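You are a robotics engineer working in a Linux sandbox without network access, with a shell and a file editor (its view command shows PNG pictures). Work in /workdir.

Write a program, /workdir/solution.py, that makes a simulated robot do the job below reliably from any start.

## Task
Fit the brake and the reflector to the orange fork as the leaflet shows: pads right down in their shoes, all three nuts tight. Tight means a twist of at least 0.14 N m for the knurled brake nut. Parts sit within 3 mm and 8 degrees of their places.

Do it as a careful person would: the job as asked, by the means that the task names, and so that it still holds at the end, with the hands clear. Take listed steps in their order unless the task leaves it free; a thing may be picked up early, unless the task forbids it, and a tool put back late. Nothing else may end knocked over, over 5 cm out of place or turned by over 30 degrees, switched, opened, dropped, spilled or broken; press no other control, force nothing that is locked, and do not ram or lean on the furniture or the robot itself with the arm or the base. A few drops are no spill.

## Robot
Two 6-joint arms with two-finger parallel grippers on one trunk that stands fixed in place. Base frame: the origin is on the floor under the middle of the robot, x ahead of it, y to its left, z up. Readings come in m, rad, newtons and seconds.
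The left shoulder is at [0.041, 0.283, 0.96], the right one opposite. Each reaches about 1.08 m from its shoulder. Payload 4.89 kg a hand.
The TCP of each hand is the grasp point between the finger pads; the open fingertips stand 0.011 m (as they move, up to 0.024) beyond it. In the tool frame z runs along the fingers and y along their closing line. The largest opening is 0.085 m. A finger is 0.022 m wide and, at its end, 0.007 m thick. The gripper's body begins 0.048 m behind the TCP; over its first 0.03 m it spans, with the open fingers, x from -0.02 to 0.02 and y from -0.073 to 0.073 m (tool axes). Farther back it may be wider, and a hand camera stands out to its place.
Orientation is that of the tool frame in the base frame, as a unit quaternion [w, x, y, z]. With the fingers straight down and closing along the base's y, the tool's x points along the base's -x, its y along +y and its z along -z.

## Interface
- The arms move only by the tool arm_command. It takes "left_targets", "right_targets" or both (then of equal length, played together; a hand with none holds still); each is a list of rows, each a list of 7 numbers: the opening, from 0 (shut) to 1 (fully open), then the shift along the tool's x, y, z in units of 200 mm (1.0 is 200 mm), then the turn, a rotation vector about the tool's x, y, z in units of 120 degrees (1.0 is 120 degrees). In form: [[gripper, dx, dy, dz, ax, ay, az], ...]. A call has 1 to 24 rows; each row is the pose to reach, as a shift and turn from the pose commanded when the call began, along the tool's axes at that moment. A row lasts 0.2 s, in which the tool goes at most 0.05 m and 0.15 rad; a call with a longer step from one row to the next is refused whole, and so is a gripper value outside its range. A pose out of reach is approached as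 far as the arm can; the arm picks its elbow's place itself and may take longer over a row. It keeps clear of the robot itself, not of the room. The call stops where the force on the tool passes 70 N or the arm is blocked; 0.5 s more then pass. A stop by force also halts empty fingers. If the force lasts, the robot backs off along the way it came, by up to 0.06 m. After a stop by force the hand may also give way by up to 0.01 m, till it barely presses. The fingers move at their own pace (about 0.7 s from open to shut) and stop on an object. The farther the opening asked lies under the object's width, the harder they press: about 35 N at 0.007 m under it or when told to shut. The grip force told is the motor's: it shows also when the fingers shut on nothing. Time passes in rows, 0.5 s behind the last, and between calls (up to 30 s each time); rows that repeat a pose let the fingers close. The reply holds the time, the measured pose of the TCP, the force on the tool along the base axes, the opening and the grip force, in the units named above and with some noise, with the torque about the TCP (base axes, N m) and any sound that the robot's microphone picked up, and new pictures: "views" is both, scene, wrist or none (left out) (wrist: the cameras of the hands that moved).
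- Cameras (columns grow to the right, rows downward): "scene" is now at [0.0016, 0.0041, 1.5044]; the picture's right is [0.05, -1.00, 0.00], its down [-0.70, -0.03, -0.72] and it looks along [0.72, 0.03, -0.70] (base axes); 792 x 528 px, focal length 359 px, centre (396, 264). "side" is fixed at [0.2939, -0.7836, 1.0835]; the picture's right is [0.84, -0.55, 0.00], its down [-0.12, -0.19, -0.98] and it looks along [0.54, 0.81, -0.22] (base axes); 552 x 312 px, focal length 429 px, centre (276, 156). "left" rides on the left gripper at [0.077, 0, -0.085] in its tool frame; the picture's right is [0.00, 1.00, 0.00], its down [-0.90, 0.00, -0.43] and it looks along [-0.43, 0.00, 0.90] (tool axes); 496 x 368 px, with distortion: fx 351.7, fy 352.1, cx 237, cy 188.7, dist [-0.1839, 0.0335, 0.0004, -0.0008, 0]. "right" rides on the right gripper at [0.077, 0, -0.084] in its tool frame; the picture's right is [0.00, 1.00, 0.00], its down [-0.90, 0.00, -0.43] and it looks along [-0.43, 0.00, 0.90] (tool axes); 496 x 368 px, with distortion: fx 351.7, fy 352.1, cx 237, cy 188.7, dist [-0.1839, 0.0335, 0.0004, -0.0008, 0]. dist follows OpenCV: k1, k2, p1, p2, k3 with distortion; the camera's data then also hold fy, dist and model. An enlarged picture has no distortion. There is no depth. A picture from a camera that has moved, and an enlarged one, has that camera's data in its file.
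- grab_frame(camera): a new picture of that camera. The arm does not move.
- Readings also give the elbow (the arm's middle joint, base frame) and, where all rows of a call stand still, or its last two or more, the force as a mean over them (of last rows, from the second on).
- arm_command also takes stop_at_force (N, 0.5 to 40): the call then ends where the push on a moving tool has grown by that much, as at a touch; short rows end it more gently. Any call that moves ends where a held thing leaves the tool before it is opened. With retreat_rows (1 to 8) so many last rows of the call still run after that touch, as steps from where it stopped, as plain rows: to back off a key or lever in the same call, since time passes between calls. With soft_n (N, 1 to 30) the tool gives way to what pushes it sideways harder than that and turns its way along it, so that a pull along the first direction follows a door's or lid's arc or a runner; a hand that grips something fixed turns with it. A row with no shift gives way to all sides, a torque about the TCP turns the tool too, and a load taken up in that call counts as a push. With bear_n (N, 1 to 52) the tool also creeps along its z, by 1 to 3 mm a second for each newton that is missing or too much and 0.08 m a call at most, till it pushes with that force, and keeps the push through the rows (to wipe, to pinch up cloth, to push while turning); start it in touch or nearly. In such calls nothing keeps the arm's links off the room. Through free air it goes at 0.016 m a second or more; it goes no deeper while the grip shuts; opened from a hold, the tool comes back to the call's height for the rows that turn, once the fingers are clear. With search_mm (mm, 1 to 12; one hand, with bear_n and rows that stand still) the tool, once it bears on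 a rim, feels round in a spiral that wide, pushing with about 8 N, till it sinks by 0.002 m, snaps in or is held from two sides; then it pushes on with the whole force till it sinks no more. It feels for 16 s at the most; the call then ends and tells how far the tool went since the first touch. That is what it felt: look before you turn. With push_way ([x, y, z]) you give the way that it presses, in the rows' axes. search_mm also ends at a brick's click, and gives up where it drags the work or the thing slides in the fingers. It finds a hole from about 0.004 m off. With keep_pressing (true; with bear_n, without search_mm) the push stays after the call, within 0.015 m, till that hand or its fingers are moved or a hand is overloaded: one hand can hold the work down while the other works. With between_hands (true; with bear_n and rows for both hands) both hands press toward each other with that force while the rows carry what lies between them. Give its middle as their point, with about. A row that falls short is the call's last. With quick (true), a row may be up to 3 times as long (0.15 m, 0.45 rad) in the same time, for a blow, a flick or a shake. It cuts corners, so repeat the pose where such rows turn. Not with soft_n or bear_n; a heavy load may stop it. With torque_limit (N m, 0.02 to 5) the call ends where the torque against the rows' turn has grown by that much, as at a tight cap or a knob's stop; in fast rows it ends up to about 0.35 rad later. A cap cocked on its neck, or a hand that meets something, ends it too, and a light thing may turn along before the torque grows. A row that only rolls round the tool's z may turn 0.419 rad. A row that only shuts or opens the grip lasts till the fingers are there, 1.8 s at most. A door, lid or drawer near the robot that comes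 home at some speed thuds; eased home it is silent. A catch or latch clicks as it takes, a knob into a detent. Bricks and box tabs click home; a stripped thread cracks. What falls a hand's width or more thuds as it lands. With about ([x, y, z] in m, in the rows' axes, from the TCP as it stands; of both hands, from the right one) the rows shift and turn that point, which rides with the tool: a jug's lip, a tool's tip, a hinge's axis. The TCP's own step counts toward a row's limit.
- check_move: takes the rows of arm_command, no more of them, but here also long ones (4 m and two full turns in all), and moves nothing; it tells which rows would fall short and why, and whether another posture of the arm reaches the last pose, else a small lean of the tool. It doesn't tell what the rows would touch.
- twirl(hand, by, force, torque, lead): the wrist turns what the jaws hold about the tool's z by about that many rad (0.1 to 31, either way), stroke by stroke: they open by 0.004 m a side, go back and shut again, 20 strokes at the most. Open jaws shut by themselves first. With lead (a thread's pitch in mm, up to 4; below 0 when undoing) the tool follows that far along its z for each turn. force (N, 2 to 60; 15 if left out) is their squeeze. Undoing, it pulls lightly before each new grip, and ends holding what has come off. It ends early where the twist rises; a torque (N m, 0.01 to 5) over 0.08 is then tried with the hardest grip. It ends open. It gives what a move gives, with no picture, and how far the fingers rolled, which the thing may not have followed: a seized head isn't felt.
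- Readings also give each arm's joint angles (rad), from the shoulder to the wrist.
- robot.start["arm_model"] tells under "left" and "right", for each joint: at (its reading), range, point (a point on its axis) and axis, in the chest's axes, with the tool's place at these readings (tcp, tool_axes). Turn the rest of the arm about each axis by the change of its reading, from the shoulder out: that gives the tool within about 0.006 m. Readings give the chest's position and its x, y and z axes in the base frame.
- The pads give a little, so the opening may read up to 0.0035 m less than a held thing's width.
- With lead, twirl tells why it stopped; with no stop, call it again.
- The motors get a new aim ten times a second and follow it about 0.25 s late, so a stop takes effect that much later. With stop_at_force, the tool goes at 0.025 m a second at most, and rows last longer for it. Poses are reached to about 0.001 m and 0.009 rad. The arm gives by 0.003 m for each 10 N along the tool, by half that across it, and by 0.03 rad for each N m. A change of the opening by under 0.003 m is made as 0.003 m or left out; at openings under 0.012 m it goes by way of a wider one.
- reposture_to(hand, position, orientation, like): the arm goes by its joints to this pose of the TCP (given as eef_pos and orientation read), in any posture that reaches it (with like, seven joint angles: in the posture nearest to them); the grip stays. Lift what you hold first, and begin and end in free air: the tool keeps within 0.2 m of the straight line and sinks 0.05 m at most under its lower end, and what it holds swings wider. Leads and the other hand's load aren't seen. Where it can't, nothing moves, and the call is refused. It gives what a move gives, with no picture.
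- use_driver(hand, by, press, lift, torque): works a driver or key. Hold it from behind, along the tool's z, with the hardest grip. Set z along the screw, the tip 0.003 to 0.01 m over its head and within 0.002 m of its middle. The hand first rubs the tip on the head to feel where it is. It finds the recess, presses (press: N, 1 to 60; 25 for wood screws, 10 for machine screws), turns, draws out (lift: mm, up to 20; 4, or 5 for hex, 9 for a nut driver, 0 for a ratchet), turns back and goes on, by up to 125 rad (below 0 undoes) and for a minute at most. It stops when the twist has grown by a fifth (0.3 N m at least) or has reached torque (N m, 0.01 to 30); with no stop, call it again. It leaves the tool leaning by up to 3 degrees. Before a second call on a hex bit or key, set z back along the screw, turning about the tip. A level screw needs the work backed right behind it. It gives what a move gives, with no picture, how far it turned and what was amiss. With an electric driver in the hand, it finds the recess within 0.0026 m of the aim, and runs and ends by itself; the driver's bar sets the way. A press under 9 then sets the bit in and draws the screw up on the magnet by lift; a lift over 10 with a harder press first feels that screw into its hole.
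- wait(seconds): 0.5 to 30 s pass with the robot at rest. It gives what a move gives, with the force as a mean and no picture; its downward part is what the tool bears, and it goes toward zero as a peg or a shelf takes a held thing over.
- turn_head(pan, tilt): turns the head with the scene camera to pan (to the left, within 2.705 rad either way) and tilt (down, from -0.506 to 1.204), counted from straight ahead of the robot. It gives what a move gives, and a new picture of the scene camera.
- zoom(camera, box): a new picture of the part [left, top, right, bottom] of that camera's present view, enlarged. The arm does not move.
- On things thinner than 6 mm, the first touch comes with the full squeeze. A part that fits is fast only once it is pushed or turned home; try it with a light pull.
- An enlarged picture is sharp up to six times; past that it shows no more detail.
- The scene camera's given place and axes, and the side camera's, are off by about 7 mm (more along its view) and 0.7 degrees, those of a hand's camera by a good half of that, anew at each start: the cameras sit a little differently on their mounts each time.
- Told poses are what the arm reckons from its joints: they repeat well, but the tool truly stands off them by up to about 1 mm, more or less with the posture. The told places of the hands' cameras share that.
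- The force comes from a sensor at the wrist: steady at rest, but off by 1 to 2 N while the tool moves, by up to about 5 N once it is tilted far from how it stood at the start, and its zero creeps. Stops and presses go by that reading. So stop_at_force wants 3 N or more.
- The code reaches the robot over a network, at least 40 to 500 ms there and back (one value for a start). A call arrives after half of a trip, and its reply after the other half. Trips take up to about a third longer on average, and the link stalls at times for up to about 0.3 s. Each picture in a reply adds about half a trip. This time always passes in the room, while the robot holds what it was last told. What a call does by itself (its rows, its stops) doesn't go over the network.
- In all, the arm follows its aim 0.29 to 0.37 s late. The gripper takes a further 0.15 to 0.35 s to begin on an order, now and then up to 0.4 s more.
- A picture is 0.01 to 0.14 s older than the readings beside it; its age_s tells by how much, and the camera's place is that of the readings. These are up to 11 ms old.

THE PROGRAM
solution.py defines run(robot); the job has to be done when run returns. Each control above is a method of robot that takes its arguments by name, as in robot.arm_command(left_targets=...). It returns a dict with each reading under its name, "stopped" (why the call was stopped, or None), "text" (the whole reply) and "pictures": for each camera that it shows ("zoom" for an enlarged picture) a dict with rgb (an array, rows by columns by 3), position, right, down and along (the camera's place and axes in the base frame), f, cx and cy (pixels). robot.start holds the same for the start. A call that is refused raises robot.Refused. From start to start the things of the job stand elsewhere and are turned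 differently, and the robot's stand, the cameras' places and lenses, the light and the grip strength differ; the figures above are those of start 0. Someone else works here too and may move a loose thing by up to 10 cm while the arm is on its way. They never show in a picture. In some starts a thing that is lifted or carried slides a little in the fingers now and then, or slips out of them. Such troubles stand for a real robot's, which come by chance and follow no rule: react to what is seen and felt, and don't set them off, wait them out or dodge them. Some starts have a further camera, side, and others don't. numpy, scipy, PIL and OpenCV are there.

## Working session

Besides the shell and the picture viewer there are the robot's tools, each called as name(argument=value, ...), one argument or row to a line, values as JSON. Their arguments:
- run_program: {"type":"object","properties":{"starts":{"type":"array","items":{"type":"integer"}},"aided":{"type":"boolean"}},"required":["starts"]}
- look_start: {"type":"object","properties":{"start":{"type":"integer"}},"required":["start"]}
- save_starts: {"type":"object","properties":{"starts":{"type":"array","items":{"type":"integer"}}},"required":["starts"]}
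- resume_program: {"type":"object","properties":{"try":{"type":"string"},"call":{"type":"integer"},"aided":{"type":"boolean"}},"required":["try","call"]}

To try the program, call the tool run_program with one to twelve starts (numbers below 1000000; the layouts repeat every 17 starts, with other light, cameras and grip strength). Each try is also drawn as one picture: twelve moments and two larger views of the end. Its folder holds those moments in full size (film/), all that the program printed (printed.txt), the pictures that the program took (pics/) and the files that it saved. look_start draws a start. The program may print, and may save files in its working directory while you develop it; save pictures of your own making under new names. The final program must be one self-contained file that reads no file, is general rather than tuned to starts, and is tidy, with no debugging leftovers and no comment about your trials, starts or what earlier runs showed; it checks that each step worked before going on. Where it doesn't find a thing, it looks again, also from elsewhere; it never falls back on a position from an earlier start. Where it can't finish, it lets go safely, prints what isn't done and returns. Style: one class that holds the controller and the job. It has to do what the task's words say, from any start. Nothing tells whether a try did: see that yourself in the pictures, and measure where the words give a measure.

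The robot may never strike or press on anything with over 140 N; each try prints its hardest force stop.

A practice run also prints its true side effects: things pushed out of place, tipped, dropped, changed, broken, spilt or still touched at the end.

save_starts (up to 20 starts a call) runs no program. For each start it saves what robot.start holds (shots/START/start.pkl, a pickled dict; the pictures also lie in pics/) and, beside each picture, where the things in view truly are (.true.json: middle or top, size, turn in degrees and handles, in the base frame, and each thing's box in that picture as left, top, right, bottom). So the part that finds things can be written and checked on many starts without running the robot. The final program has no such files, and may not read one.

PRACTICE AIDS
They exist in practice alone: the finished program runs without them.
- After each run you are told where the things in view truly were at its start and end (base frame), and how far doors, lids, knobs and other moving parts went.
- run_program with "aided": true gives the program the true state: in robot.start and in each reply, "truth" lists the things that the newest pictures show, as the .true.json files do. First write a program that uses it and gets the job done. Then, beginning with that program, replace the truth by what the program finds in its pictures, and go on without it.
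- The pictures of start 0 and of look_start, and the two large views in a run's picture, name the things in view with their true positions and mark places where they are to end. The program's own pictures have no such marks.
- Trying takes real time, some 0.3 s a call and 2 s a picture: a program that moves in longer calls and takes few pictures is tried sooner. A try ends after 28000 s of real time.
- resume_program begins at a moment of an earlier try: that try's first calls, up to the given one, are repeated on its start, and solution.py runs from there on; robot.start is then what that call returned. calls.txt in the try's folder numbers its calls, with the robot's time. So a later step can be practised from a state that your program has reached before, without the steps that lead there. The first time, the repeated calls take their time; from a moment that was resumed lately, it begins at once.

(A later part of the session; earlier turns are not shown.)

```bash
cd /workdir && cat src/e_job.py dev/harness.py dev/go.py dev/make.sh
```

```text
    # ---- finding the kit

    def lay_out(self):
        """The fixtures of the kit's board, and its parts with the holders in which to seek them first."""
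        self.fork = make_thing("fork", STUDS, np.eye(4))
        rests = [make_thing("rest", rest(), shift(x, -135)) for x in (-345, 235)]
        pockets = [make_thing("pocket", pocket(), shift(x, -175)) for x in (-165, -120)]
        posts = [make_seat(thing, shift(z=42), 8) for thing in rests]
        slots = [make_seat(thing, turn(z=angle), 14, 2) for thing in pockets for angle in (0, np.pi)]
        self.arms = [make_part(name, brake_arm(side), "grey", None,
                               [((30, 20.2 * side, z), 0, 18) for z in (6, -4, 12, -14)]
                               + [((0, 0, 9), angle * DEG, 23) for angle in (90, 75, 105, 60, 120, 50, 130)], stands=posts)
                     for name, side in (("clamp arm", -1), ("cradle arm", 1))]
        self.pads = [make_part("pad", pad(), "red", thing.pose,
                               [((0, 0, 50), 90 * DEG, 7.9), ((0, -2, 50), 0, 12)], stands=slots) for thing in pockets]
        self.washers = [make_part("washer", ring(9, 2), "brass", shift(x, -185, 12), [((0, 0, 1), 0, 18)], True)
                        for x in (-65, -17)]
        self.sleeves = [make_part("sleeve", ring(7, 12), "grey", shift(x, -130, 12), [((0, 0, 8), 0, 14)], True)
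                        for x in (-65, -17)]
        self.nuts = [make_part("nut", ring(9, 10), "grey", shift(x, -160, 12),
                               [((0, 0, z), 0, 18) for z in (6, 9)], True) for x in (50, 100, 150)]
        self.booster = make_part("booster", booster(), "red", shift(-385, 0, 12),
                                 [((29.9 + 51.7 * np.cos(angle), 50 * np.sin(angle), z), angle, 17.8)
                                  for z in (2.5, 5) for angle in np.array([0, 15, -15, 30, -30, 45, -45, 60, -60]) * DEG])
        self.reflector = make_part("reflector", reflector(), "grey", shift(331, 0, 10),
                                   [((x, 0, 5), 90 * DEG, 52) for x in (42, 50)]
                                   + [((46, y, 5), 0, 36) for y in (-19, 19)])
        rings = self.washers + self.sleeves + self.nuts
        holders = ([rod(5, 0, 12, *part.pose[:2, 3]) for part in rings]
                   + [box(x - 3, x + 3, -58, 58, 0, 12) for x in (-363, -323)]
                   + [box(x - 3, x + 3, -26, 26, 0, 10) for x in (345, 381)])
        self.fixtures = [self.fork, make_thing("jig", JIG + holders, np.eye(4)), *rests, *pockets]
        self.parts = [*self.arms, *self.pads, *rings, self.booster, self.reflector]

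    def spot_jig(self, views, guesses):
        """The kit's rough pose from the orange fork over its blue plate, or None."""
        plate = np.array([(x, y, 6.0) for x in range(-180, 220, 22) for y in (-60, 0, 60)])
        poses, scores = hunt(views, [("orange", filling(make_shape(LEGS), 90)), ("blue", plate)], guesses,
                             np.array([1, 1, 0, 0, 0, 1]), 20, 1)
        return poses[0] if scores[0] > 0.08 else None

    def survey(self):
        for hand in HANDS:
            self.hand = hand
            self.park()
        guesses = twist([(x, y, BENCH_HEIGHT, 0, 0, angle * DEG) for x in range(550, 1200, 25)
                         for y in range(-450, 451, 30) for angle in range(0, 360, 12)])
        for pan in (0, 0.4, -0.4):
            self.reply = self.robot.turn_head(pan=pan, tilt=0.7)
            self.kit = self.spot_jig([make_view(self.reply["pictures"]["scene"])], guesses)
            if self.kit is not None:
                break
        else:
            raise RuntimeError("the fork is not in sight")
        views = {}
        for hand, x in (("right", 270), ("left", -320)):
            self.use(hand)
            views[hand] = self.calibrate(np.array([x, -150, 15]))
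        self.find_kit()
        for arm, hand, x in zip(self.arms, ("right", "left"), (270, -320)):
            self.spot(arm, views[hand], np.array([x, -150]), 170)

    def calibrate(self, point):
        """Learn how the camera of the hand in use sits on its mount; gives the views used."""
        views = [view for aside in ((-70, -25, 0), (0, 45, 20), (70, -25, 0))
                 for view in self.inspect(point + aside, 140, 1)]
        for distance, half in ((210, 80), (250, 100)):
            views += self.inspect(point, half, 5, distance)
            result = calibrate(views)
            if result is not None:
                self.mount[self.hand] = result[0]
                for view in views:
                    view.camera = view.told @ result[0]
                return views
        raise RuntimeError(f"the {self.hand} camera shows too little to measure by")

    def find_kit(self):
        """Measure the kit's pose with the camera of the hand in use."""
        for distance in (220, 260, 300):
            views = self.inspect(np.array([40, 0, 60]), 0.5 * distance, 3, distance)
            guesses = self.kit @ twist([(x, y, 0, 0, 0, angle * DEG) for x in range(-120, 121, 15)
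                                        for y in range(-120, 121, 15) for angle in range(-30, 31, 6)])
            rough = self.spot_jig(views, guesses)
            if rough is not None:
                self.kit = fit(views, make_shape(STUDS + PLATE), rough, np.array([8, 4, 4, 0, 0, 0.02]),
                               screens=[(make_shape(LEGS, 50), rough)])[0]
                self.kit, score = fit(views, self.fork.shape, self.kit, np.array([1.5, 1.5, 1.5, 0, 0, 0.005]),
                                      screens=self.screens(self.fork))
                if score > 0.4:
                    return
        raise RuntimeError("the fork's studs can't be made out")

    # ---- finding the parts

    def spot(self, part, views, around, span):
        """Seek a part in these views, within `span` of a point of the board; says whether it is there."""
        guesses = []
        side = np.sign(part.sites[0][0][1])
        for roll, height in ((0, 4), (28, 4), (55, 0)):
            lying = turn(x=side * roll * DEG) @ inv(part.middle)
            lying = shift(z=height - carry(lying, part.cloud)[:, 2].min()) @ lying
            steps = np.arange(-span, span + 1, 16)
            guesses.append(self.kit @ twist([(around[0] + x, around[1] + y, 0, 0, 0, angle * DEG) for x in steps
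                                             for y in steps for angle in range(0, 360, 18)]) @ lying)
        poses, _ = hunt(views, [(part.colour, part.filling)], np.vstack(guesses), np.ones(6), 8, 3)
        screens = self.screens(part)
        pose, score = max((fit(views, part.shape, pose, np.array([2, 2, 2, 0.08, 0.04, 0.04]), pose @ part.middle, screens)
                           for pose in poses), key=lambda result: result[1])
        part.pose = inv(self.kit) @ pose if score > 0.42 else None
        return part.pose is not None

    # ---- planning

    def strain(self, hand, tools, rise):
        """What each tool pose costs in reach, lean and sight; endless where it won't do."""
        spare = np.minimum(reach(hand, tools), reach(hand, shift(z=rise) @ tools))
        lean, sight = np.arccos(-tools[..., 2, 2].clip(-1, 1)), -(tools @ self.eye[hand])[..., 2, 2]
        cost = 0.5 * lean + 0.03 * np.maximum(0, 25 - spare) + 1 - sight
        return np.where((spare > 2) & (lean < 66 * DEG) & (sight > 0.45), cost, np.inf)

    def approach(self, tool):
        """The way off a part: as near straight up as the open fingers allow."""
        return unit(UP - tool[:3, 1] * tool[2, 1])

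    def best_end(self, hand, tools, costs, width, cloud):
        """The cost and the number of the cheapest of these tool poses, with its clearance counted in."""
        best = np.inf, None
        for index in np.argsort(costs)[:8]:
            if costs[index] >= best[0]:
                break
            room = np.inf
            for back in (0, 10, 25):
                if room > 0.8:
                    room = min(room, self.clearance(hand, shift(*back * self.approach(tools[index])) @ tools[index],
                                                    width + 6, cloud))
            if room > 0.8:
                best = min(best, (costs[index] + 0.4 * max(0, 2.7 - room), index))
        return best

    def plan(self, part, start, seat):
        """The cheapest hand and grasp that take a part from a pose to a seat, or None."""
        holds = [(shift(*point) @ turn(z=heading + flip) @ turn(y=roll * DEG) @ shift(across, 0, depth - finger_tip(width)),
                  width, 0.02 * rank + 0.12 * max(0, 8 - min(depth, 11 - abs(across))))
                 for rank, (point, heading, width) in enumerate(part.sites)
                 for flip in (-np.pi / 2, np.pi / 2) for roll in np.arange(70, 291, 7.5)
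                 for across, depth in ((0, 4), (0, 8), (0, 14), (6, 5), (-6, 5), (4, 7), (-4, 7))]
        grasps, widths, looseness = (np.array(column) for column in zip(*holds))
        alike = np.array([turn(z=angle * DEG) for angle in range(0, 180, 8)] if part.is_round else [np.eye(4)])
        poses = start, seat.base.pose @ seat.pose @ shift(z=seat.drop)
        if part.is_round:
            alike = np.vstack([alike, turn(z=np.pi) @ alike])
        others, best = self.obstacles(part), Record(cost=np.inf)
        clouds = [np.vstack([others, carry(pose, part.cloud)]) for pose in poses]
        tools = [pose @ alike @ grasps[:, None] for pose in poses]
        for hand in sorted(HANDS, key=lambda hand: hand != self.hand):
            costs = [self.strain(hand, self.kit @ ends, rise) for ends, rise in zip(tools, (40, seat.depth + 5))]
            base = looseness + 0.2 * (hand != self.hand)
            bounds = base + costs[0].min(1) + costs[1].min(1)
            for g in np.argsort(bounds)[:500]:
                if bounds[g] >= best.cost - 0.02:
                    break
                cost, first = self.best_end(hand, tools[0][g], costs[0][g], widths[g], clouds[0])
                if first is not None:
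                    more, last = self.best_end(hand, tools[1][g], costs[1][g], widths[g], clouds[1])
                    if base[g] + cost + more < best.cost:
                        best = Record(cost=base[g] + cost + more, hand=hand, seat=seat, width=widths[g],
                                      grasp=alike[first] @ grasps[g], spin=alike[last] @ inv(alike[first]))
        return best

    def route(self, part, seat):
        """The plan for a part's next move: to its seat, or to a stand where it can be gripped anew."""
        best = self.plan(part, part.pose, seat)
        least = best.cost - 2
        for stand in part.stands if best.cost > 2.5 else ():
            pose = stand.base.pose @ stand.pose
            taken = any(other.pose is not None and norm((other.pose - pose)[:3, 3]) < 8
                        for other in self.parts if other is not part)
            if not taken:
                first = self.plan(part, part.pose, stand)
                total = first.cost + (self.plan(part, pose, seat).cost if first.cost < least else np.inf)
                if total < least:
                    best, least = first, total
        return best

    # ---- handling

    def slack(self, part, place, height, tilt, spin):
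        return np.array([place, place, height, tilt, tilt, 0 if part.is_round else spin])

    def recheck(self, part, slack):
        """Measure a part anew from where the hand stands; says whether it is where it was thought to be."""
        guess = self.kit @ part.pose
        middle = (guess @ part.middle)[:3, 3]
        pose, score = fit([self.look(middle, part.size + 10)], part.shape, guess, slack, shift(*middle), self.screens(part))
        if score > 0.42:
            part.pose = inv(self.kit) @ pose
        return score > 0.42

    def pick(self, part, plan):
        """Take a part and lift it; says whether it is in the hand."""
        self.use(plan.hand)
        tool = self.kit @ part.pose @ plan.grasp
        way = self.approach(tool)
        self.opening[self.hand] = 70
        self.travel(shift(*45 * way) @ tool)
        if not self.recheck(part, self.slack(part, 2, 0.7, 0.01, 0.03)):
            part.pose = None
            return False
        tool = self.kit @ part.pose @ plan.grasp
        self.set_opening(plan.width + 6)
        above = shift(*25 * way) @ tool
        self.move(above)
        self.settle(above, (above @ inv(plan.grasp))[:3, 3])
        if self.move(shift(*-25 * way) @ self.aim[self.hand], 3, stop_at_force=5):
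            self.move(shift(*45 * way) @ tool)
            return False
        self.set_opening(max(0, plan.width - 9))
        self.load, self.grip = part, inv(self.tool(self.hand)) @ self.kit @ part.pose
        self.width = plan.width
        self.move(shift(z=20) @ self.aim[self.hand], 5)
        return self.holding()

    def holding(self):
        return abs(self.gap(self.hand) - self.width + 1) < 3.5

    def measure_load(self):
        """See how the part lies in the fingers; says whether it could be made out."""
        part, tool = self.load, self.tool(self.hand)
        view = self.look((tool @ self.grip @ part.middle)[:3, 3], part.size + 8)
        pinch = tool @ shift(z=finger_tip(self.width) - 7)
        pose, score = fit([view], part.shape, tool @ self.grip, np.array([2, 0.7, 2, 0.015, 0.08, 0.03]), pinch)
        if score > 0.42:
            self.grip = inv(tool) @ pose
        return score > 0.42

    def measure_base(self, seat):
        """See where a seat is from here; says whether it could be made out."""
        base = seat.base
        point = (self.kit @ base.pose @ seat.pose @ shift(z=seat.depth - 10))[:3, 3]
        is_part = hasattr(base, "fitted")
        pose, score = fit([self.look(point, 32)], base.shape, self.kit @ base.pose,
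                          np.array([1.5, 1.5, 0.7, 0, 0, 0.04 if is_part else 0.001]), shift(*point), self.screens(base))
        if score > 0.35:
            if is_part:
                base.pose = inv(self.kit) @ pose
            else:
                self.kit = pose @ inv(base.pose)
        return score > 0.35

    def tool_for(self, plan, height):
        seat = plan.seat
        return self.kit @ seat.base.pose @ seat.pose @ shift(z=height) @ plan.spin @ inv(self.grip)

    def line_up(self, plan):
        """Bring the held part right over its seat, by what the camera shows of both."""
        height = plan.seat.depth + 4
        hover = self.tool_for(plan, height + 6)
        self.travel(shift(*-30 * unit(hover[:2, 0])) @ hover)
        if not (self.holding() and self.measure_load() and self.measure_base(plan.seat)):
            return False
        hover = self.tool_for(plan, height)
        self.move(hover)
        self.settle(hover, (hover @ self.grip)[:3, 3])
        return True

    def height_over(self, seat):
        return (self.tool(self.hand) @ self.grip - self.kit @ seat.base.pose @ seat.pose)[2, 3]

    def lower(self, seat, height, force):
        """Lower the held part till it is this far over its seat or meets this force."""
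        return self.move(shift(z=round(height - self.height_over(seat))) @ self.aim[self.hand], 2.5, stop_at_force=force)

    def let_go(self):
        part = self.load
        part.pose = inv(self.kit) @ self.tool(self.hand) @ self.grip
        self.set_opening(self.width + 6)
        self.load = None
        self.move(shift(*35 * self.approach(self.aim[self.hand])) @ self.aim[self.hand], 12)


def run(robot):
    BrakeFitter(robot).work()


# ================= dev harness
import pickle,time,os,traceback,inspect as _ins
np.set_printoptions(precision=2,suppress=True,linewidth=170)
_S=Record(n=0,calls=0,job=None,t0=time.time())
def _draw(view,items,screens=(),up=1.):
    im=(255*(view.rgb/255.)**.75).astype('u1')
    for m,T,col in items:
        k=visible(view,m,T,screens);uv=project(view,carry(T,m.points[k]))
        for u,v in uv: cv2.circle(im,(int(u*16),int(v*16)),12,col,-1,cv2.LINE_AA,4)
    return im
_fit=fit
def fit(views,shape,guess,slack,about=None,screens=()):
    T,q=_fit(views,shape,guess,slack,about,screens);_S.n+=1
    f=_ins.currentframe().f_back;who=f.f_code.co_name
    if who.startswith('<'): who=f.f_back.f_code.co_name
    ab=guess if about is None else about;d=untwist(inv(ab)@T@inv(guess)@ab)*[1,1,1,57.3,57.3,57.3]
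    print(f'  fit{_S.n:03d} {who} q={q:.2f}',np.round(d,1))
    if views: cv2.imwrite(f'f{_S.n:03d}_{who}.jpg',_draw(views[0],[(shape,T,(0,255,0))],screens)[...,::-1],[1,88])
    if q<.5 and who!='spot': pickle.dump(([Record(**{**v.__dict__,'edges':None,'image':None}) for v in views],shape,guess,slack,about,screens),open(f'f{_S.n:03d}.pkl','wb'))
    return T,q
class _Robot:
    def __init__(s,r): s._r=r;s.start=r.start;s.Refused=r.Refused
    def __getattr__(s,k):
        def f(**a):
            r=getattr(s._r,k)(**a);_S.calls+=1
            if r.get('stopped'): print(f'  STOP call {_S.calls}:',r['stopped'])
            if 'sound' in r or 'hear' in r.get('text','').lower(): print(f'  SOUND call {_S.calls}:',r.get('sound'))
            return r
        return f
def _trace(name):
    g=getattr(BrakeFitter,name,None)
    if g is None: return
    def f(s,*a,**k):
        t=time.time();r=g(s,*a,**k)
        arg=' '.join(x.name for x in a if hasattr(x,'name'))
        if name in('plan','route'):
            txt='none' if r.cost==np.inf else f'cost {r.cost:.2f} {r.hand} w{r.width} seat {r.seat.base.name} '
            if r.cost<np.inf:
                for T in (s.kit@(a[1] if name=='plan' else a[0].pose)@r.grasp,s.kit@r.seat.base.pose@r.seat.pose@r.spin@r.grasp):
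                    txt+=f'[lean {np.degrees(np.arccos(-T[2,2].clip(-1,1))):.0f} az {np.degrees(np.arctan2(T[1,2],T[0,2])):.0f} camz {T[2,0]:.1f} spare {reach(r.hand,T):.0f}]'
        else: txt='' if r is None or isinstance(r,list) else str(r)[:60]
        h=s.hand;print(f'{_S.calls} t={s.reply["time_s"]:.0f} {name} {arg}: {txt}'+('' if name in('plan','route') else f' gap {s.gap(h):.1f} F {s.force()}')+f' ({time.time()-t:.0f}s)')
        return r
    setattr(BrakeFitter,name,f)
for _n in 'survey calibrate find_kit spot route pick line_up lower let_go put_on screw press_home search'.split(): _trace(_n)
def save(j):
    pickle.dump(({k:v for k,v in j.__dict__.items() if k not in('robot','reply')},_S.calls,_S.n),open(f'state{_S.calls}.pkl','wb'));print('SAVED',_S.calls)
def begin(robot,state=None):
    r=_Robot(robot)
    if state is None: return BrakeFitter(r)
    j=BrakeFitter.__new__(BrakeFitter);d,_S.calls,_S.n=pickle.load(open('/workdir/runs/'+state,'rb'));j.__dict__.update(d);j.robot=r;j.reply=robot.start
    return j
def show(j,tag=''):
    h=j.hand;print(tag,_S.calls,'tcp',(inv(j.kit)@j.tool(h))[:3,3],'F',j.force(),'T',np.round(j.reply[h+'_torque'],3).tolist(),'gap',round(j.gap(h),1),j.reply[h+'_grasp_force'])
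def snap(j,name,point=None,half=None):
    v=j.look(None if point is None else carry(j.kit,np.array([point],float))[0],half);cv2.imwrite(name+'.jpg',_draw(v,[])[...,::-1]);return v
def go(j,part,seat,steps,force=6):
    plan=j.route(part,seat)
    if plan.cost==np.inf: raise SystemExit
    assert j.pick(part,plan) and j.line_up(plan)
    save(j);s=plan.seat
    for h in [h for h in steps if h<s.depth and h>s.drop]+[s.drop-1]:
        st=j.lower(s,h,force);show(j,f'h={j.height_over(s):.1f}')
        if st: break
    snap(j,f'down{_S.calls}',(s.base.pose@s.pose)[:3,3]+[10,0,15],45)
    assert j.height_over(s)<s.drop+3
    j.let_go();part.pose=s.base.pose@s.pose;j.recheck(part,j.slack(part,1,1,.03,.04));save(j)
    return s is seat
#!/bin/bash
# usage: make.sh [dev-tail]; builds dev/job.py and solution.py
cd /workdir; cat src/[a-e]_*.py > dev/job.py
if [ -n "$1" ]; then printf 'import sys; sys.path.insert(0,"/workdir/dev")\n' > solution.py; cat dev/job.py dev/harness.py "$1" >> solution.py; else cp dev/job.py solution.py; fi
```

```bash
cd /workdir && ls start0/pics runs/015_start0 runs/016_start0 runs/015_start0/film | head -120; cat dev/x5.py dev/x4.py dev/off.py dev/mont.py; cat shots/0/pics/000_scene.true.json | head -80
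```

```text
runs/015_start0:
calls.txt
down172.jpg
down190.jpg
f029_recheck.jpg
f030_measure_load.jpg
f031_measure_base.jpg
f032_recheck.jpg
f033_recheck.jpg
f034_measure_load.jpg
f035_measure_base.jpg
film
film.png
pics
printed.txt
solution.py
state170.pkl
state176.pkl
state189.pkl

runs/015_start0/film:
00_201s.png
01_214s.png
02_227s.png
03_239s.png
04_255s.png
05_269s.png
06_269s.png
07_284s.png
08_302s.png
09_319s.png
10_336s.png
11_351s.png

runs/016_start0:
calls.txt
f036_measure_load.jpg
f037_measure_load.jpg
f038_measure_load.jpg
f039.pkl
f039_measure_load.jpg
f040.pkl
f040_measure_load.jpg
f041.pkl
f041_measure_load.jpg
f042.pkl
f042_measure_load.jpg
f043.pkl
f043_measure_load.jpg
f044.pkl
f044_measure_load.jpg
film
film.png
pics
printed.txt
solution.py

start0/pics:
000_left.json
000_left.png
000_right.json
000_right.png
000_scene.json
000_scene.png
000_side.json
000_side.png
def run(robot):
    j=begin(robot,'015_start0/state189.pkl')
    s=make_seat(j.fork,NEAR@shift(z=16),27,9);top=j.aim[j.hand].copy()
    for dx,dy in((0,0),(-1,0),(-2,0),(-3,0),(-1,1),(-1,-1),(1,0)):
        j.move(shift(dx,dy)@top);show(j,f'--- {dx} {dy}')
        st=j.move(shift(z=-10)@j.aim[j.hand],1.5,stop_at_force=14);show(j,f'h={j.height_over(s):.1f}')
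        j.move(shift(z=31-j.height_over(s))@j.aim[j.hand],5);j.measure_load()
    for dx,dy in((2,0),(-1,3)):
        j.move(shift(dx,dy,-2)@top);show(j,f'--- search {dx} {dy}')
        way=(j.aim[j.hand][:3,:3].T@-UP).tolist()
        j.play([(j.aim[j.hand],j.opening[j.hand])]*2,bear_n=6,search_mm=4,push_way=way);print(j.reply['text'][:700]);show(j,f'h={j.height_over(s):.1f}')
        j.move(shift(z=31-j.height_over(s))@j.aim[j.hand],5);j.measure_load()
def go(j,part,seat,steps,force=6):
    plan=j.route(part,seat)
    if plan.cost==np.inf: raise SystemExit
    assert j.pick(part,plan) and j.line_up(plan)
    save(j);s=plan.seat
    for h in [h for h in steps if h<s.depth and h>s.drop]+[s.drop-1]:
        st=j.lower(s,h,force);show(j,f'h={j.height_over(s):.1f}')
        if st: break
    snap(j,f'down{_S.calls}',(s.base.pose@s.pose)[:3,3]+[10,0,15],45)
    assert j.height_over(s)<s.drop+3
    j.let_go();part.pose=s.base.pose@s.pose;j.recheck(part,j.slack(part,1,1,.03,.04));save(j)
    return s is seat
def run(robot):
    j=begin(robot,'014_start0/state156.pkl')
    for parts,z,drop in((j.washers,16,9),(j.sleeves,18,2)):
        for part,stud in zip(parts,(FAR,NEAR)):
            go(j,part,make_seat(j.fork,stud@shift(z=z),43-z,drop),(18,))
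    go(j,j.booster,make_seat(j.fork,shift(z=96),13),(8,3))
# offline helpers
import sys,os,pickle,json,time; sys.path.insert(0,'/workdir/dev')
import job; from job import *
from mont import mont
np.set_printoptions(precision=2,suppress=True,linewidth=170)
def old(run,hand):
    S=[p for p in pickle.load(open(f'/workdir/runs/{run}/shots.pkl','rb')) if p['hand']==hand and 'dist' not in p]
    x=np.load(f'/workdir/runs/{run}/cal_{hand}.npy')*[1000,1000,1000,1,1,1];out=[]
    for p in S:
        v=make_view(p,twist(x));v.tag=p['tag'];out.append(v)
    return out
def truth(start): return json.load(open(f'/workdir/shots/{start}/pics/000_scene.true.json'))['things']
def draw(view,items,up=1.5,crop=25,screens=()):
    im=cv2.resize((255*(view.rgb/255.)**.75).astype('u1'),None,fx=up,fy=up,interpolation=cv2.INTER_CUBIC);U=[np.zeros((0,2))]
    for n,(m,T) in enumerate(items):
        k=visible(view,m,T,screens);uv=(project(view,carry(T,m.points[k]))+.5)*up-.5;U.append(uv)
        for u,v in uv: cv2.circle(im,(int(u*16),int(v*16)),12,[(0,255,0),(0,255,255),(255,0,255)][n%3],-1,cv2.LINE_AA,4)
    U=np.vstack(U)
    if crop and len(U):
        a=np.maximum(U.min(0)-crop,0).astype(int);b=np.maximum(U.max(0)+crop,1).astype(int);im=im[a[1]:b[1],a[0]:b[0]]
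    return im
def euler(T): return Rotation.from_matrix(T[:3,:3]).as_euler('ZYX',degrees=True)
from PIL import Image
def pic(f,mount=np.eye(4)):
    d=json.load(open(f[:-4]+'.json'));d['rgb']=np.array(Image.open(f).convert('RGB'));return make_view(d,mount)
import sys,glob
from PIL import Image,ImageDraw
def mont(files,out='/tmp/m.png',cols=3,scale=1):
    ims=[Image.open(f).convert('RGB') if isinstance(f,str) else Image.fromarray(f) for f in files]
    w=int(max(i.width for i in ims)*scale);h=int(max(i.height for i in ims)*scale)
    cols=min(cols,len(ims))
    W=Image.new('RGB',(w*cols,h*((len(ims)+cols-1)//cols)))
    for k,im in enumerate(ims):
        im=im.resize((int(im.width*scale),int(im.height*scale)),Image.LANCZOS)
        ImageDraw.Draw(im).text((3,3),files[k].split('/')[-1][:-4] if isinstance(files[k],str) else str(k),fill=(0,255,0))
        W.paste(im,((k%cols)*w,(k//cols)*h))
    W.save(out)
if __name__=='__main__':
    mont(sys.argv[3:],cols=int(sys.argv[1]),scale=float(sys.argv[2]))
{"time_s": 0.0, "things": [{"name": "cradle brake arm", "centre": [0.73, 0.344, 0.743], "size": [0.12, 0.04, 0.052], "yaw": 16.0, "tilt": 55, "foot_top_z": [0.703, 0.783], "box": [282, 255, 304, 285]}, {"name": "clamp brake arm", "centre": [0.689, -0.214, 0.745], "size": [0.114, 0.04, 0.055], "yaw": -92.0, "tilt": 54, "foot_top_z": [0.711, 0.78], "box": [468, 279, 509, 298]}, {"name": "brake pad", "centre": [0.71, 0.13, 0.769], "size": [0.012, 0.008, 0.06], "yaw": -90.0, "tilt": 0, "foot_top_z": [0.739, 0.799], "box": [362, 266, 367, 279]}, {"name": "boss washer", "centre": [0.7, 0.03, 0.752], "size": [0.018, 0.018, 0.002], "yaw": -90.0, "tilt": 0, "foot_top_z": [0.751, 0.753]}, {"name": "booster sleeve", "centre": [0.755, 0.03, 0.757], "size": [0.014, 0.014, 0.012], "yaw": -90.0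, "tilt": 0, "foot_top_z": [0.751, 0.763]}, {"name": "brake pad", "centre": [0.71, 0.085, 0.769], "size": [0.012, 0.008, 0.06], "yaw": -90.0, "tilt": 0, "foot_top_z": [0.739, 0.799], "box": [378, 266, 383, 279]}, {"name": "boss washer", "centre": [0.7, -0.018, 0.752], "size": [0.018, 0.018, 0.002], "yaw": -90.0, "tilt": 0, "foot_top_z": [0.751, 0.753]}, {"name": "booster sleeve", "centre": [0.755, -0.018, 0.757], "size": [0.014, 0.014, 0.012], "yaw": -90.0, "tilt": 0, "foot_top_z": [0.751, 0.763]}, {"name": "brake booster", "centre": [0.885, 0.309, 0.753], "size": [0.1, 0.118, 0.005], "yaw": -90.0, "tilt": 0, "foot_top_z": [0.751, 0.756], "box": [297, 225, 331, 249]}, {"name": "white reflector", "centre": [0.885, -0.393, 0.754], "size": [0.073, 0.052, 0.011], "yaw": -90.0, "tilt": 0, "foot_top_z": [0.749, 0.76], "box": [525, 236, 551, 248]}, {"name": "knurled brake nut", "centre": [0.725, -0.085, 0.756], "size": [0.018, 0.018, 0.01], "yaw": -90.0, "tilt": 0, "foot_top_z": [0.751, 0.761], "box": [438, 272, 445, 279]}, {"name": "knurled brake nut", "centre": [0.725, -0.135, 0.756], "size": [0.018, 0.018, 0.01], "yaw": -90.0, "tilt": 0, "foot_top_z": [0.751, 0.761], "box": [456, 273, 462, 279]}, {"name": "knurled brake nut", "centre": [0.726, -0.185, 0.756], "size": [0.018, 0.018, 0.01], "yaw": -83.0, "tilt": 0, "foot_top_z": [0.751, 0.761], "box": [473, 273, 480, 279]}]}
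```

View /workdir/start0/pics/000_scene.png

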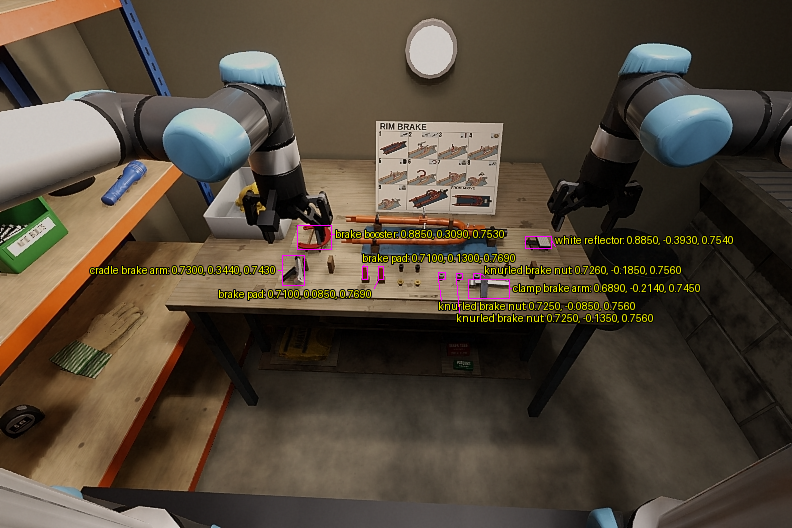

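```bash
cd /workdir && ls runs/002_start0 runs/002_start0/pics runs/003_start0 | head -60; cat runs/015_start0/printed.txt; cat runs/016_start0/printed.txt | cut -c1-400; cat runs/017_start0/printed.txt | cut -c1-200 | head -70
```

```text
runs/002_start0:
calls.txt
film
film.png
pics
printed.txt
solution.py

runs/002_start0/pics:
000_left.json
000_left.png
000_right.json
000_right.png
000_scene.json
000_scene.png
000_side.json
000_side.png
001_zoom.json
001_zoom.png
002_zoom.json
002_zoom.png
003_zoom.json
003_zoom.png
004_zoom.json
004_zoom.png
005_zoom.json
005_zoom.png
006_zoom.json
006_zoom.png
007_zoom.json
007_zoom.png
008_zoom.json
008_zoom.png

runs/003_start0:
calls.txt
film
film.png
pics
printed.txt
shots.pkl
solution.py
156 t=292 route washer: cost 0.54 right w18 seat fork [lean 17 az -52 camz 0.3 spare 143][lean 17 az -4 camz 0.3 spare 32] (1s)
  fit029 recheck q=0.83 [-0.9 -1.1 -0.1 -0.  -0.   0. ]
165 t=313 pick washer: True gap 17.5 F [ 1.  -0.2 -0.1] (19s)
  fit030 measure_load q=0.79 [ 0.   0.  -0.   0.   1.3  0. ]
  fit031 measure_base q=0.64 [-1.  -1.8  0.   0.  -0.   0. ]
170 t=320 line_up : True gap 17.5 F [ 0.8  0.  -1.2] (11s)
SAVED 170
171 t=322 lower :  gap 17.5 F [ 0.9 -0.1 -0.8] (3s)
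h=17.5 171 tcp [  0.24  40.11 118.49] F [ 0.9 -0.1 -0.8] T [0.04, 0.03, 0.02] gap 17.5 26.6
172 t=324 lower :  gap 17.5 F [ 0.9  0.6 -1. ] (5s)
h=8.6 172 tcp [  0.04  40.01 109.59] F [ 0.9  0.6 -1. ] T [-0.05, 0.06, -0.01] gap 17.5 26.6
175 t=327 let_go :  gap 23.6 F [ 0.7 -1.  -1.5] (3s)
  fit032 recheck q=0.75 [-0.9 -0.4 -0.   0.1 -0.4  0. ]
SAVED 176
176 t=327 route washer: cost 0.56 right w18 seat fork [lean 2 az -60 camz 0.0 spare 170][lean 2 az -60 camz 0.0 spare 45] (1s)
  fit033 recheck q=0.85 [ 0.   0.8  0.1 -0.   0.   0. ]
184 t=343 pick washer: True gap 18.0 F [-0.1 -0.1 -0.4] (15s)
  fit034 measure_load q=0.81 [-0.8 -0.2 -0.2 -0.   1.4  0.1]
  fit035 measure_base q=0.64 [-0.2  0.7 -0.   0.   0.   0. ]
189 t=349 line_up : True gap 18.0 F [-0.1  0.6 -1.2] (8s)
SAVED 189
  STOP call 190: stopped in row 5 (right hand): the force on the tool changed by as much as was asked; the commanded pose now lies on the row's line, as far along as the tool got
190 t=351 lower : stopped in row 5 (right hand): the force on the tool changed gap 18.0 F [ 0.5  0.6 -1.7] (3s)
h=25.6 190 tcp [  5.51 -38.32 127.33] F [ 0.5  0.6 -1.7] T [-0.09, 0.09, 0.0] gap 18.0 24.2
Traceback (most recent call last):
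  File "solution.py", line 1057, in run
    go(j,part,make_seat(j.fork,stud@shift(z=z),43-z,drop),(18,))
    ~~^^^^^^^^^^^^^^^^^^^^^^^^^^^^^^^^^^^^^^^^^^^^^^^^^^^^^^^^^^
  File "solution.py", line 1050, in go
    assert j.height_over(s)<s.drop+3
           ^^^^^^^^^^^^^^^^^^^^^^^^^
AssertionError
--- 0 0 190 tcp [  5.31 -38.22 127.33] F [ 0.9  0.7 -1.6] T [-0.09, 0.13, 0.0] gap 18.0 24.5
h=15.7 191 tcp [  5.31 -38.42 117.43] F [-0.8  0.6 -0.9] T [-0.03, 0.03, 0.04] gap 18.0 24.2
  fit036 measure_load q=0.81 [ 0.3 -0.   0.5 -0.  -0.6  0. ]
--- -1 0 194 tcp [  5.41 -39.12 131.63] F [ 0.7  0.4 -1. ] T [-0.06, 0.09, 0.01] gap 18.0 24.6
h=19.9 195 tcp [  5.61 -39.12 121.93] F [ 0.1  0.1 -1.2] T [0.0, 0.01, 0.04] gap 18.0 24.3
  fit037 measure_load q=0.81 [ 0.1  0.2  0.3 -0.  -0.5 -0.2]
--- -2 0 198 tcp [  5.71 -40.02 131.53] F [-0.3  0.4 -1.7] T [-0.06, -0.04, 0.0] gap 18.0 25.2
h=20.2 199 tcp [  5.81 -39.42 122.43] F [ 3.3  1.1 -0.1] T [-0.07, -0.07, 0.02] gap 18.0 24.9
  fit038 measure_load q=0.81 [-0.2 -0.1  0.1  0.  -0.2  0.1]
--- -3 0 202 tcp [  6.81 -41.42 131.53] F [-0.5 -0.2 -1.2] T [0.03, -0.08, 0.02] gap 18.0 24.8
  STOP call 203: stopped in row 7 (right hand): the held thing left the tool; the commanded pose is now the measured one
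h=19.7 203 tcp [  6.41 -40.82 122.03] F [ 2.2  1.3 -0.2] T [-0.04, 0.03, 0.02] gap 10.0 0.7
  STOP call 204: stopped in row 1 (right hand): the held thing left the tool; the commanded pose is now the measured one
  fit039 measure_load q=0.20 [ 0.1 -0.4 -0.2  0.  -1.   0.3]
--- -1 1 206 tcp [  5.01 -39.62 132.03] F [-0.7  0.3 -1.1] T [-0.04, -0.1, 0.0] gap 9.6 0.0
h=19.3 207 tcp [  5.41 -39.92 121.63] F [ 0.   0.  -0.6] T [0.02, 0.0, 0.02] gap 9.6 0.0
  fit040 measure_load q=0.21 [ 3.8 -0.7  2.4  0.   0.6  0.5]
--- -1 -1 210 tcp [  6.91 -40.02 131.33] F [ 0.3  0.2 -0.4] T [-0.03, 0.05, 0.02] gap 9.6 0.1
h=19.1 211 tcp [  7.11 -40.02 121.43] F [ 0.2 -0.1 -0.4] T [0.0, 0.04, 0.02] gap 9.6 0.1
  fit041 measure_load q=0.30 [ 3.8 -0.6  2.6  0.   2.   0.5]
--- 1 0 214 tcp [  5.81 -37.72 131.73] F [ 0.7  0.2 -1. ] T [-0.03, 0.09, 0.02] gap 9.6 0.0
h=19.5 215 tcp [  5.81 -37.42 121.83] F [-0.1  0.4 -0.9] T [-0.06, -0.03, 0.03] gap 9.6 0.1
  fit042 measure_load q=0.24 [ 2.9  0.9  2.1 -0.   1.4 -0.6]
--- search 2 0 218 tcp [  6.01 -36.52 130.13] F [-0.4 -0.1 -0.5] T [0.02, -0.05, 0.01] gap 9.6 0.1
time_s: 410.4
left_eef_pos: [0.5607, 0.4003, 1.0405]
left_orientation: [0.043, 0.895, -0.435, 0.089]
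left_wrist_force: [0.5, -1.0, -0.7]
left_mean force: [0.42, -1.13, -0.39]
left_torque: [0.13, 0.05, -0.01]
left_finger_gap: 0.0293
left_grasp_force: 0.1
left_joint angles: [-0.326, -0.054, 0.0, 1.918, 1.93, 1.384, 1.918]
left_elbow: [0.0411, 0.4061, 1.384]
right_eef_pos: [0.8467, -0.0428, 0.8455]
right_orientation: [0.003, 0.867, -0.498, 0.008]
right_wrist_force: [1.2, 2.0, 5.4]
right_mean force: [0.52, 1.6, 4.78]
right_torque: [0.0, -0.01, -0.01]
right_finger_gap: 0.0092
right_grasp_force: 0.0
right_joint angles: [0.298, 1.084, 0.0, 0.672, 1.763, 1.588, -1.799]
right_elbow: [0.4169, -0.3029,
h=4.7 219 tcp [  8.41 -38.22 107.03] F [1.2 2.  5.4] T [0.0, -0.01, -0.01] gap 9.2 0.0
  fit043 measure_load q=0.30 [ 0.5 -0.6  0.3  0.  -0.   0.4]
--- search -1 3 222 tcp [  2.31 -40.22 129.63] F [-0.5  0.  -1.2] T [-0.01, -0.09, 0.02] gap 9.2 0.0
time_s: 433.6
left_eef_pos: [0.5607, 0.4002, 1.0405]
left_orientation: [0.043, 0.895, -0.435, 0.089]
left_wrist_force: [0.9, -1.3, -0.5]
left_mean force: [0.49, -1.16, -0.55]
left_torque: [0.18, 0.11, -0.02]
left_finger_gap: 0.0293
left_grasp_force: 0.1
left_joint angles: [-0.326, -0.054, 0.0, 1.918, 1.93, 1.384, 1.918]
left_elbow: [0.0411, 0.4061, 1.384]
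right_eef_pos: [0.8452, -0.0356, 0.8456]
right_orientation: [0.005, 0.867, -0.499, 0.008]
right_wrist_force: [0.9, 0.0, 5.2]
right_mean force: [0.25, 0.1, 4.66]
right_torque: [-0.02, -0.01, 0.04]
right_finger_gap: 0.0092
right_grasp_force: 0.0
right_joint angles: [0.307, 1.094, 0.0, 0.651, 1.751, 1.59, -1.791]
right_elbow: [0.4179, -0.299, 
h=4.7 223 tcp [  1.21 -39.72 107.13] F [0.9 0.  5.2] T [-0.02, -0.01, 0.04] gap 9.2 0.0
  fit044 measure_load q=0.30 [ 5.2  0.7  3.8 -0.   4.  -0.5]
```

```bash
cd /workdir && python3 -c "
from PIL import Image
import glob
for f in sorted(glob.glob('runs/002_start0/pics/*zoom.png')): print(f,Image.open(f).size)"; cat runs/002_start0/solution.py | head -30; ls pics | head
```

```text
runs/002_start0/pics/001_zoom.png (792, 528)
runs/002_start0/pics/002_zoom.png (792, 528)
runs/002_start0/pics/003_zoom.png (792, 528)
runs/002_start0/pics/004_zoom.png (792, 528)
runs/002_start0/pics/005_zoom.png (792, 528)
runs/002_start0/pics/006_zoom.png (792, 528)
runs/002_start0/pics/007_zoom.png (792, 528)
runs/002_start0/pics/008_zoom.png (552, 312)
import numpy as np
from PIL import Image
def run(robot):
    s=robot.start
    print({k:v for k,v in s.items() if k not in('pictures',)})
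    r=robot.zoom(camera='scene',box=[370,115,510,220]); print(r['text'])
    r=robot.zoom(camera='scene',box=[370,118,440,170])
    r=robot.zoom(camera='scene',box=[435,118,505,170])
    r=robot.zoom(camera='scene',box=[370,160,440,215])
    r=robot.zoom(camera='scene',box=[435,160,505,215])
    r=robot.zoom(camera='scene',box=[270,200,420,310])
    r=robot.zoom(camera='scene',box=[410,200,560,310])
    r=robot.zoom(camera='side',box=[330,85,510,215])
```

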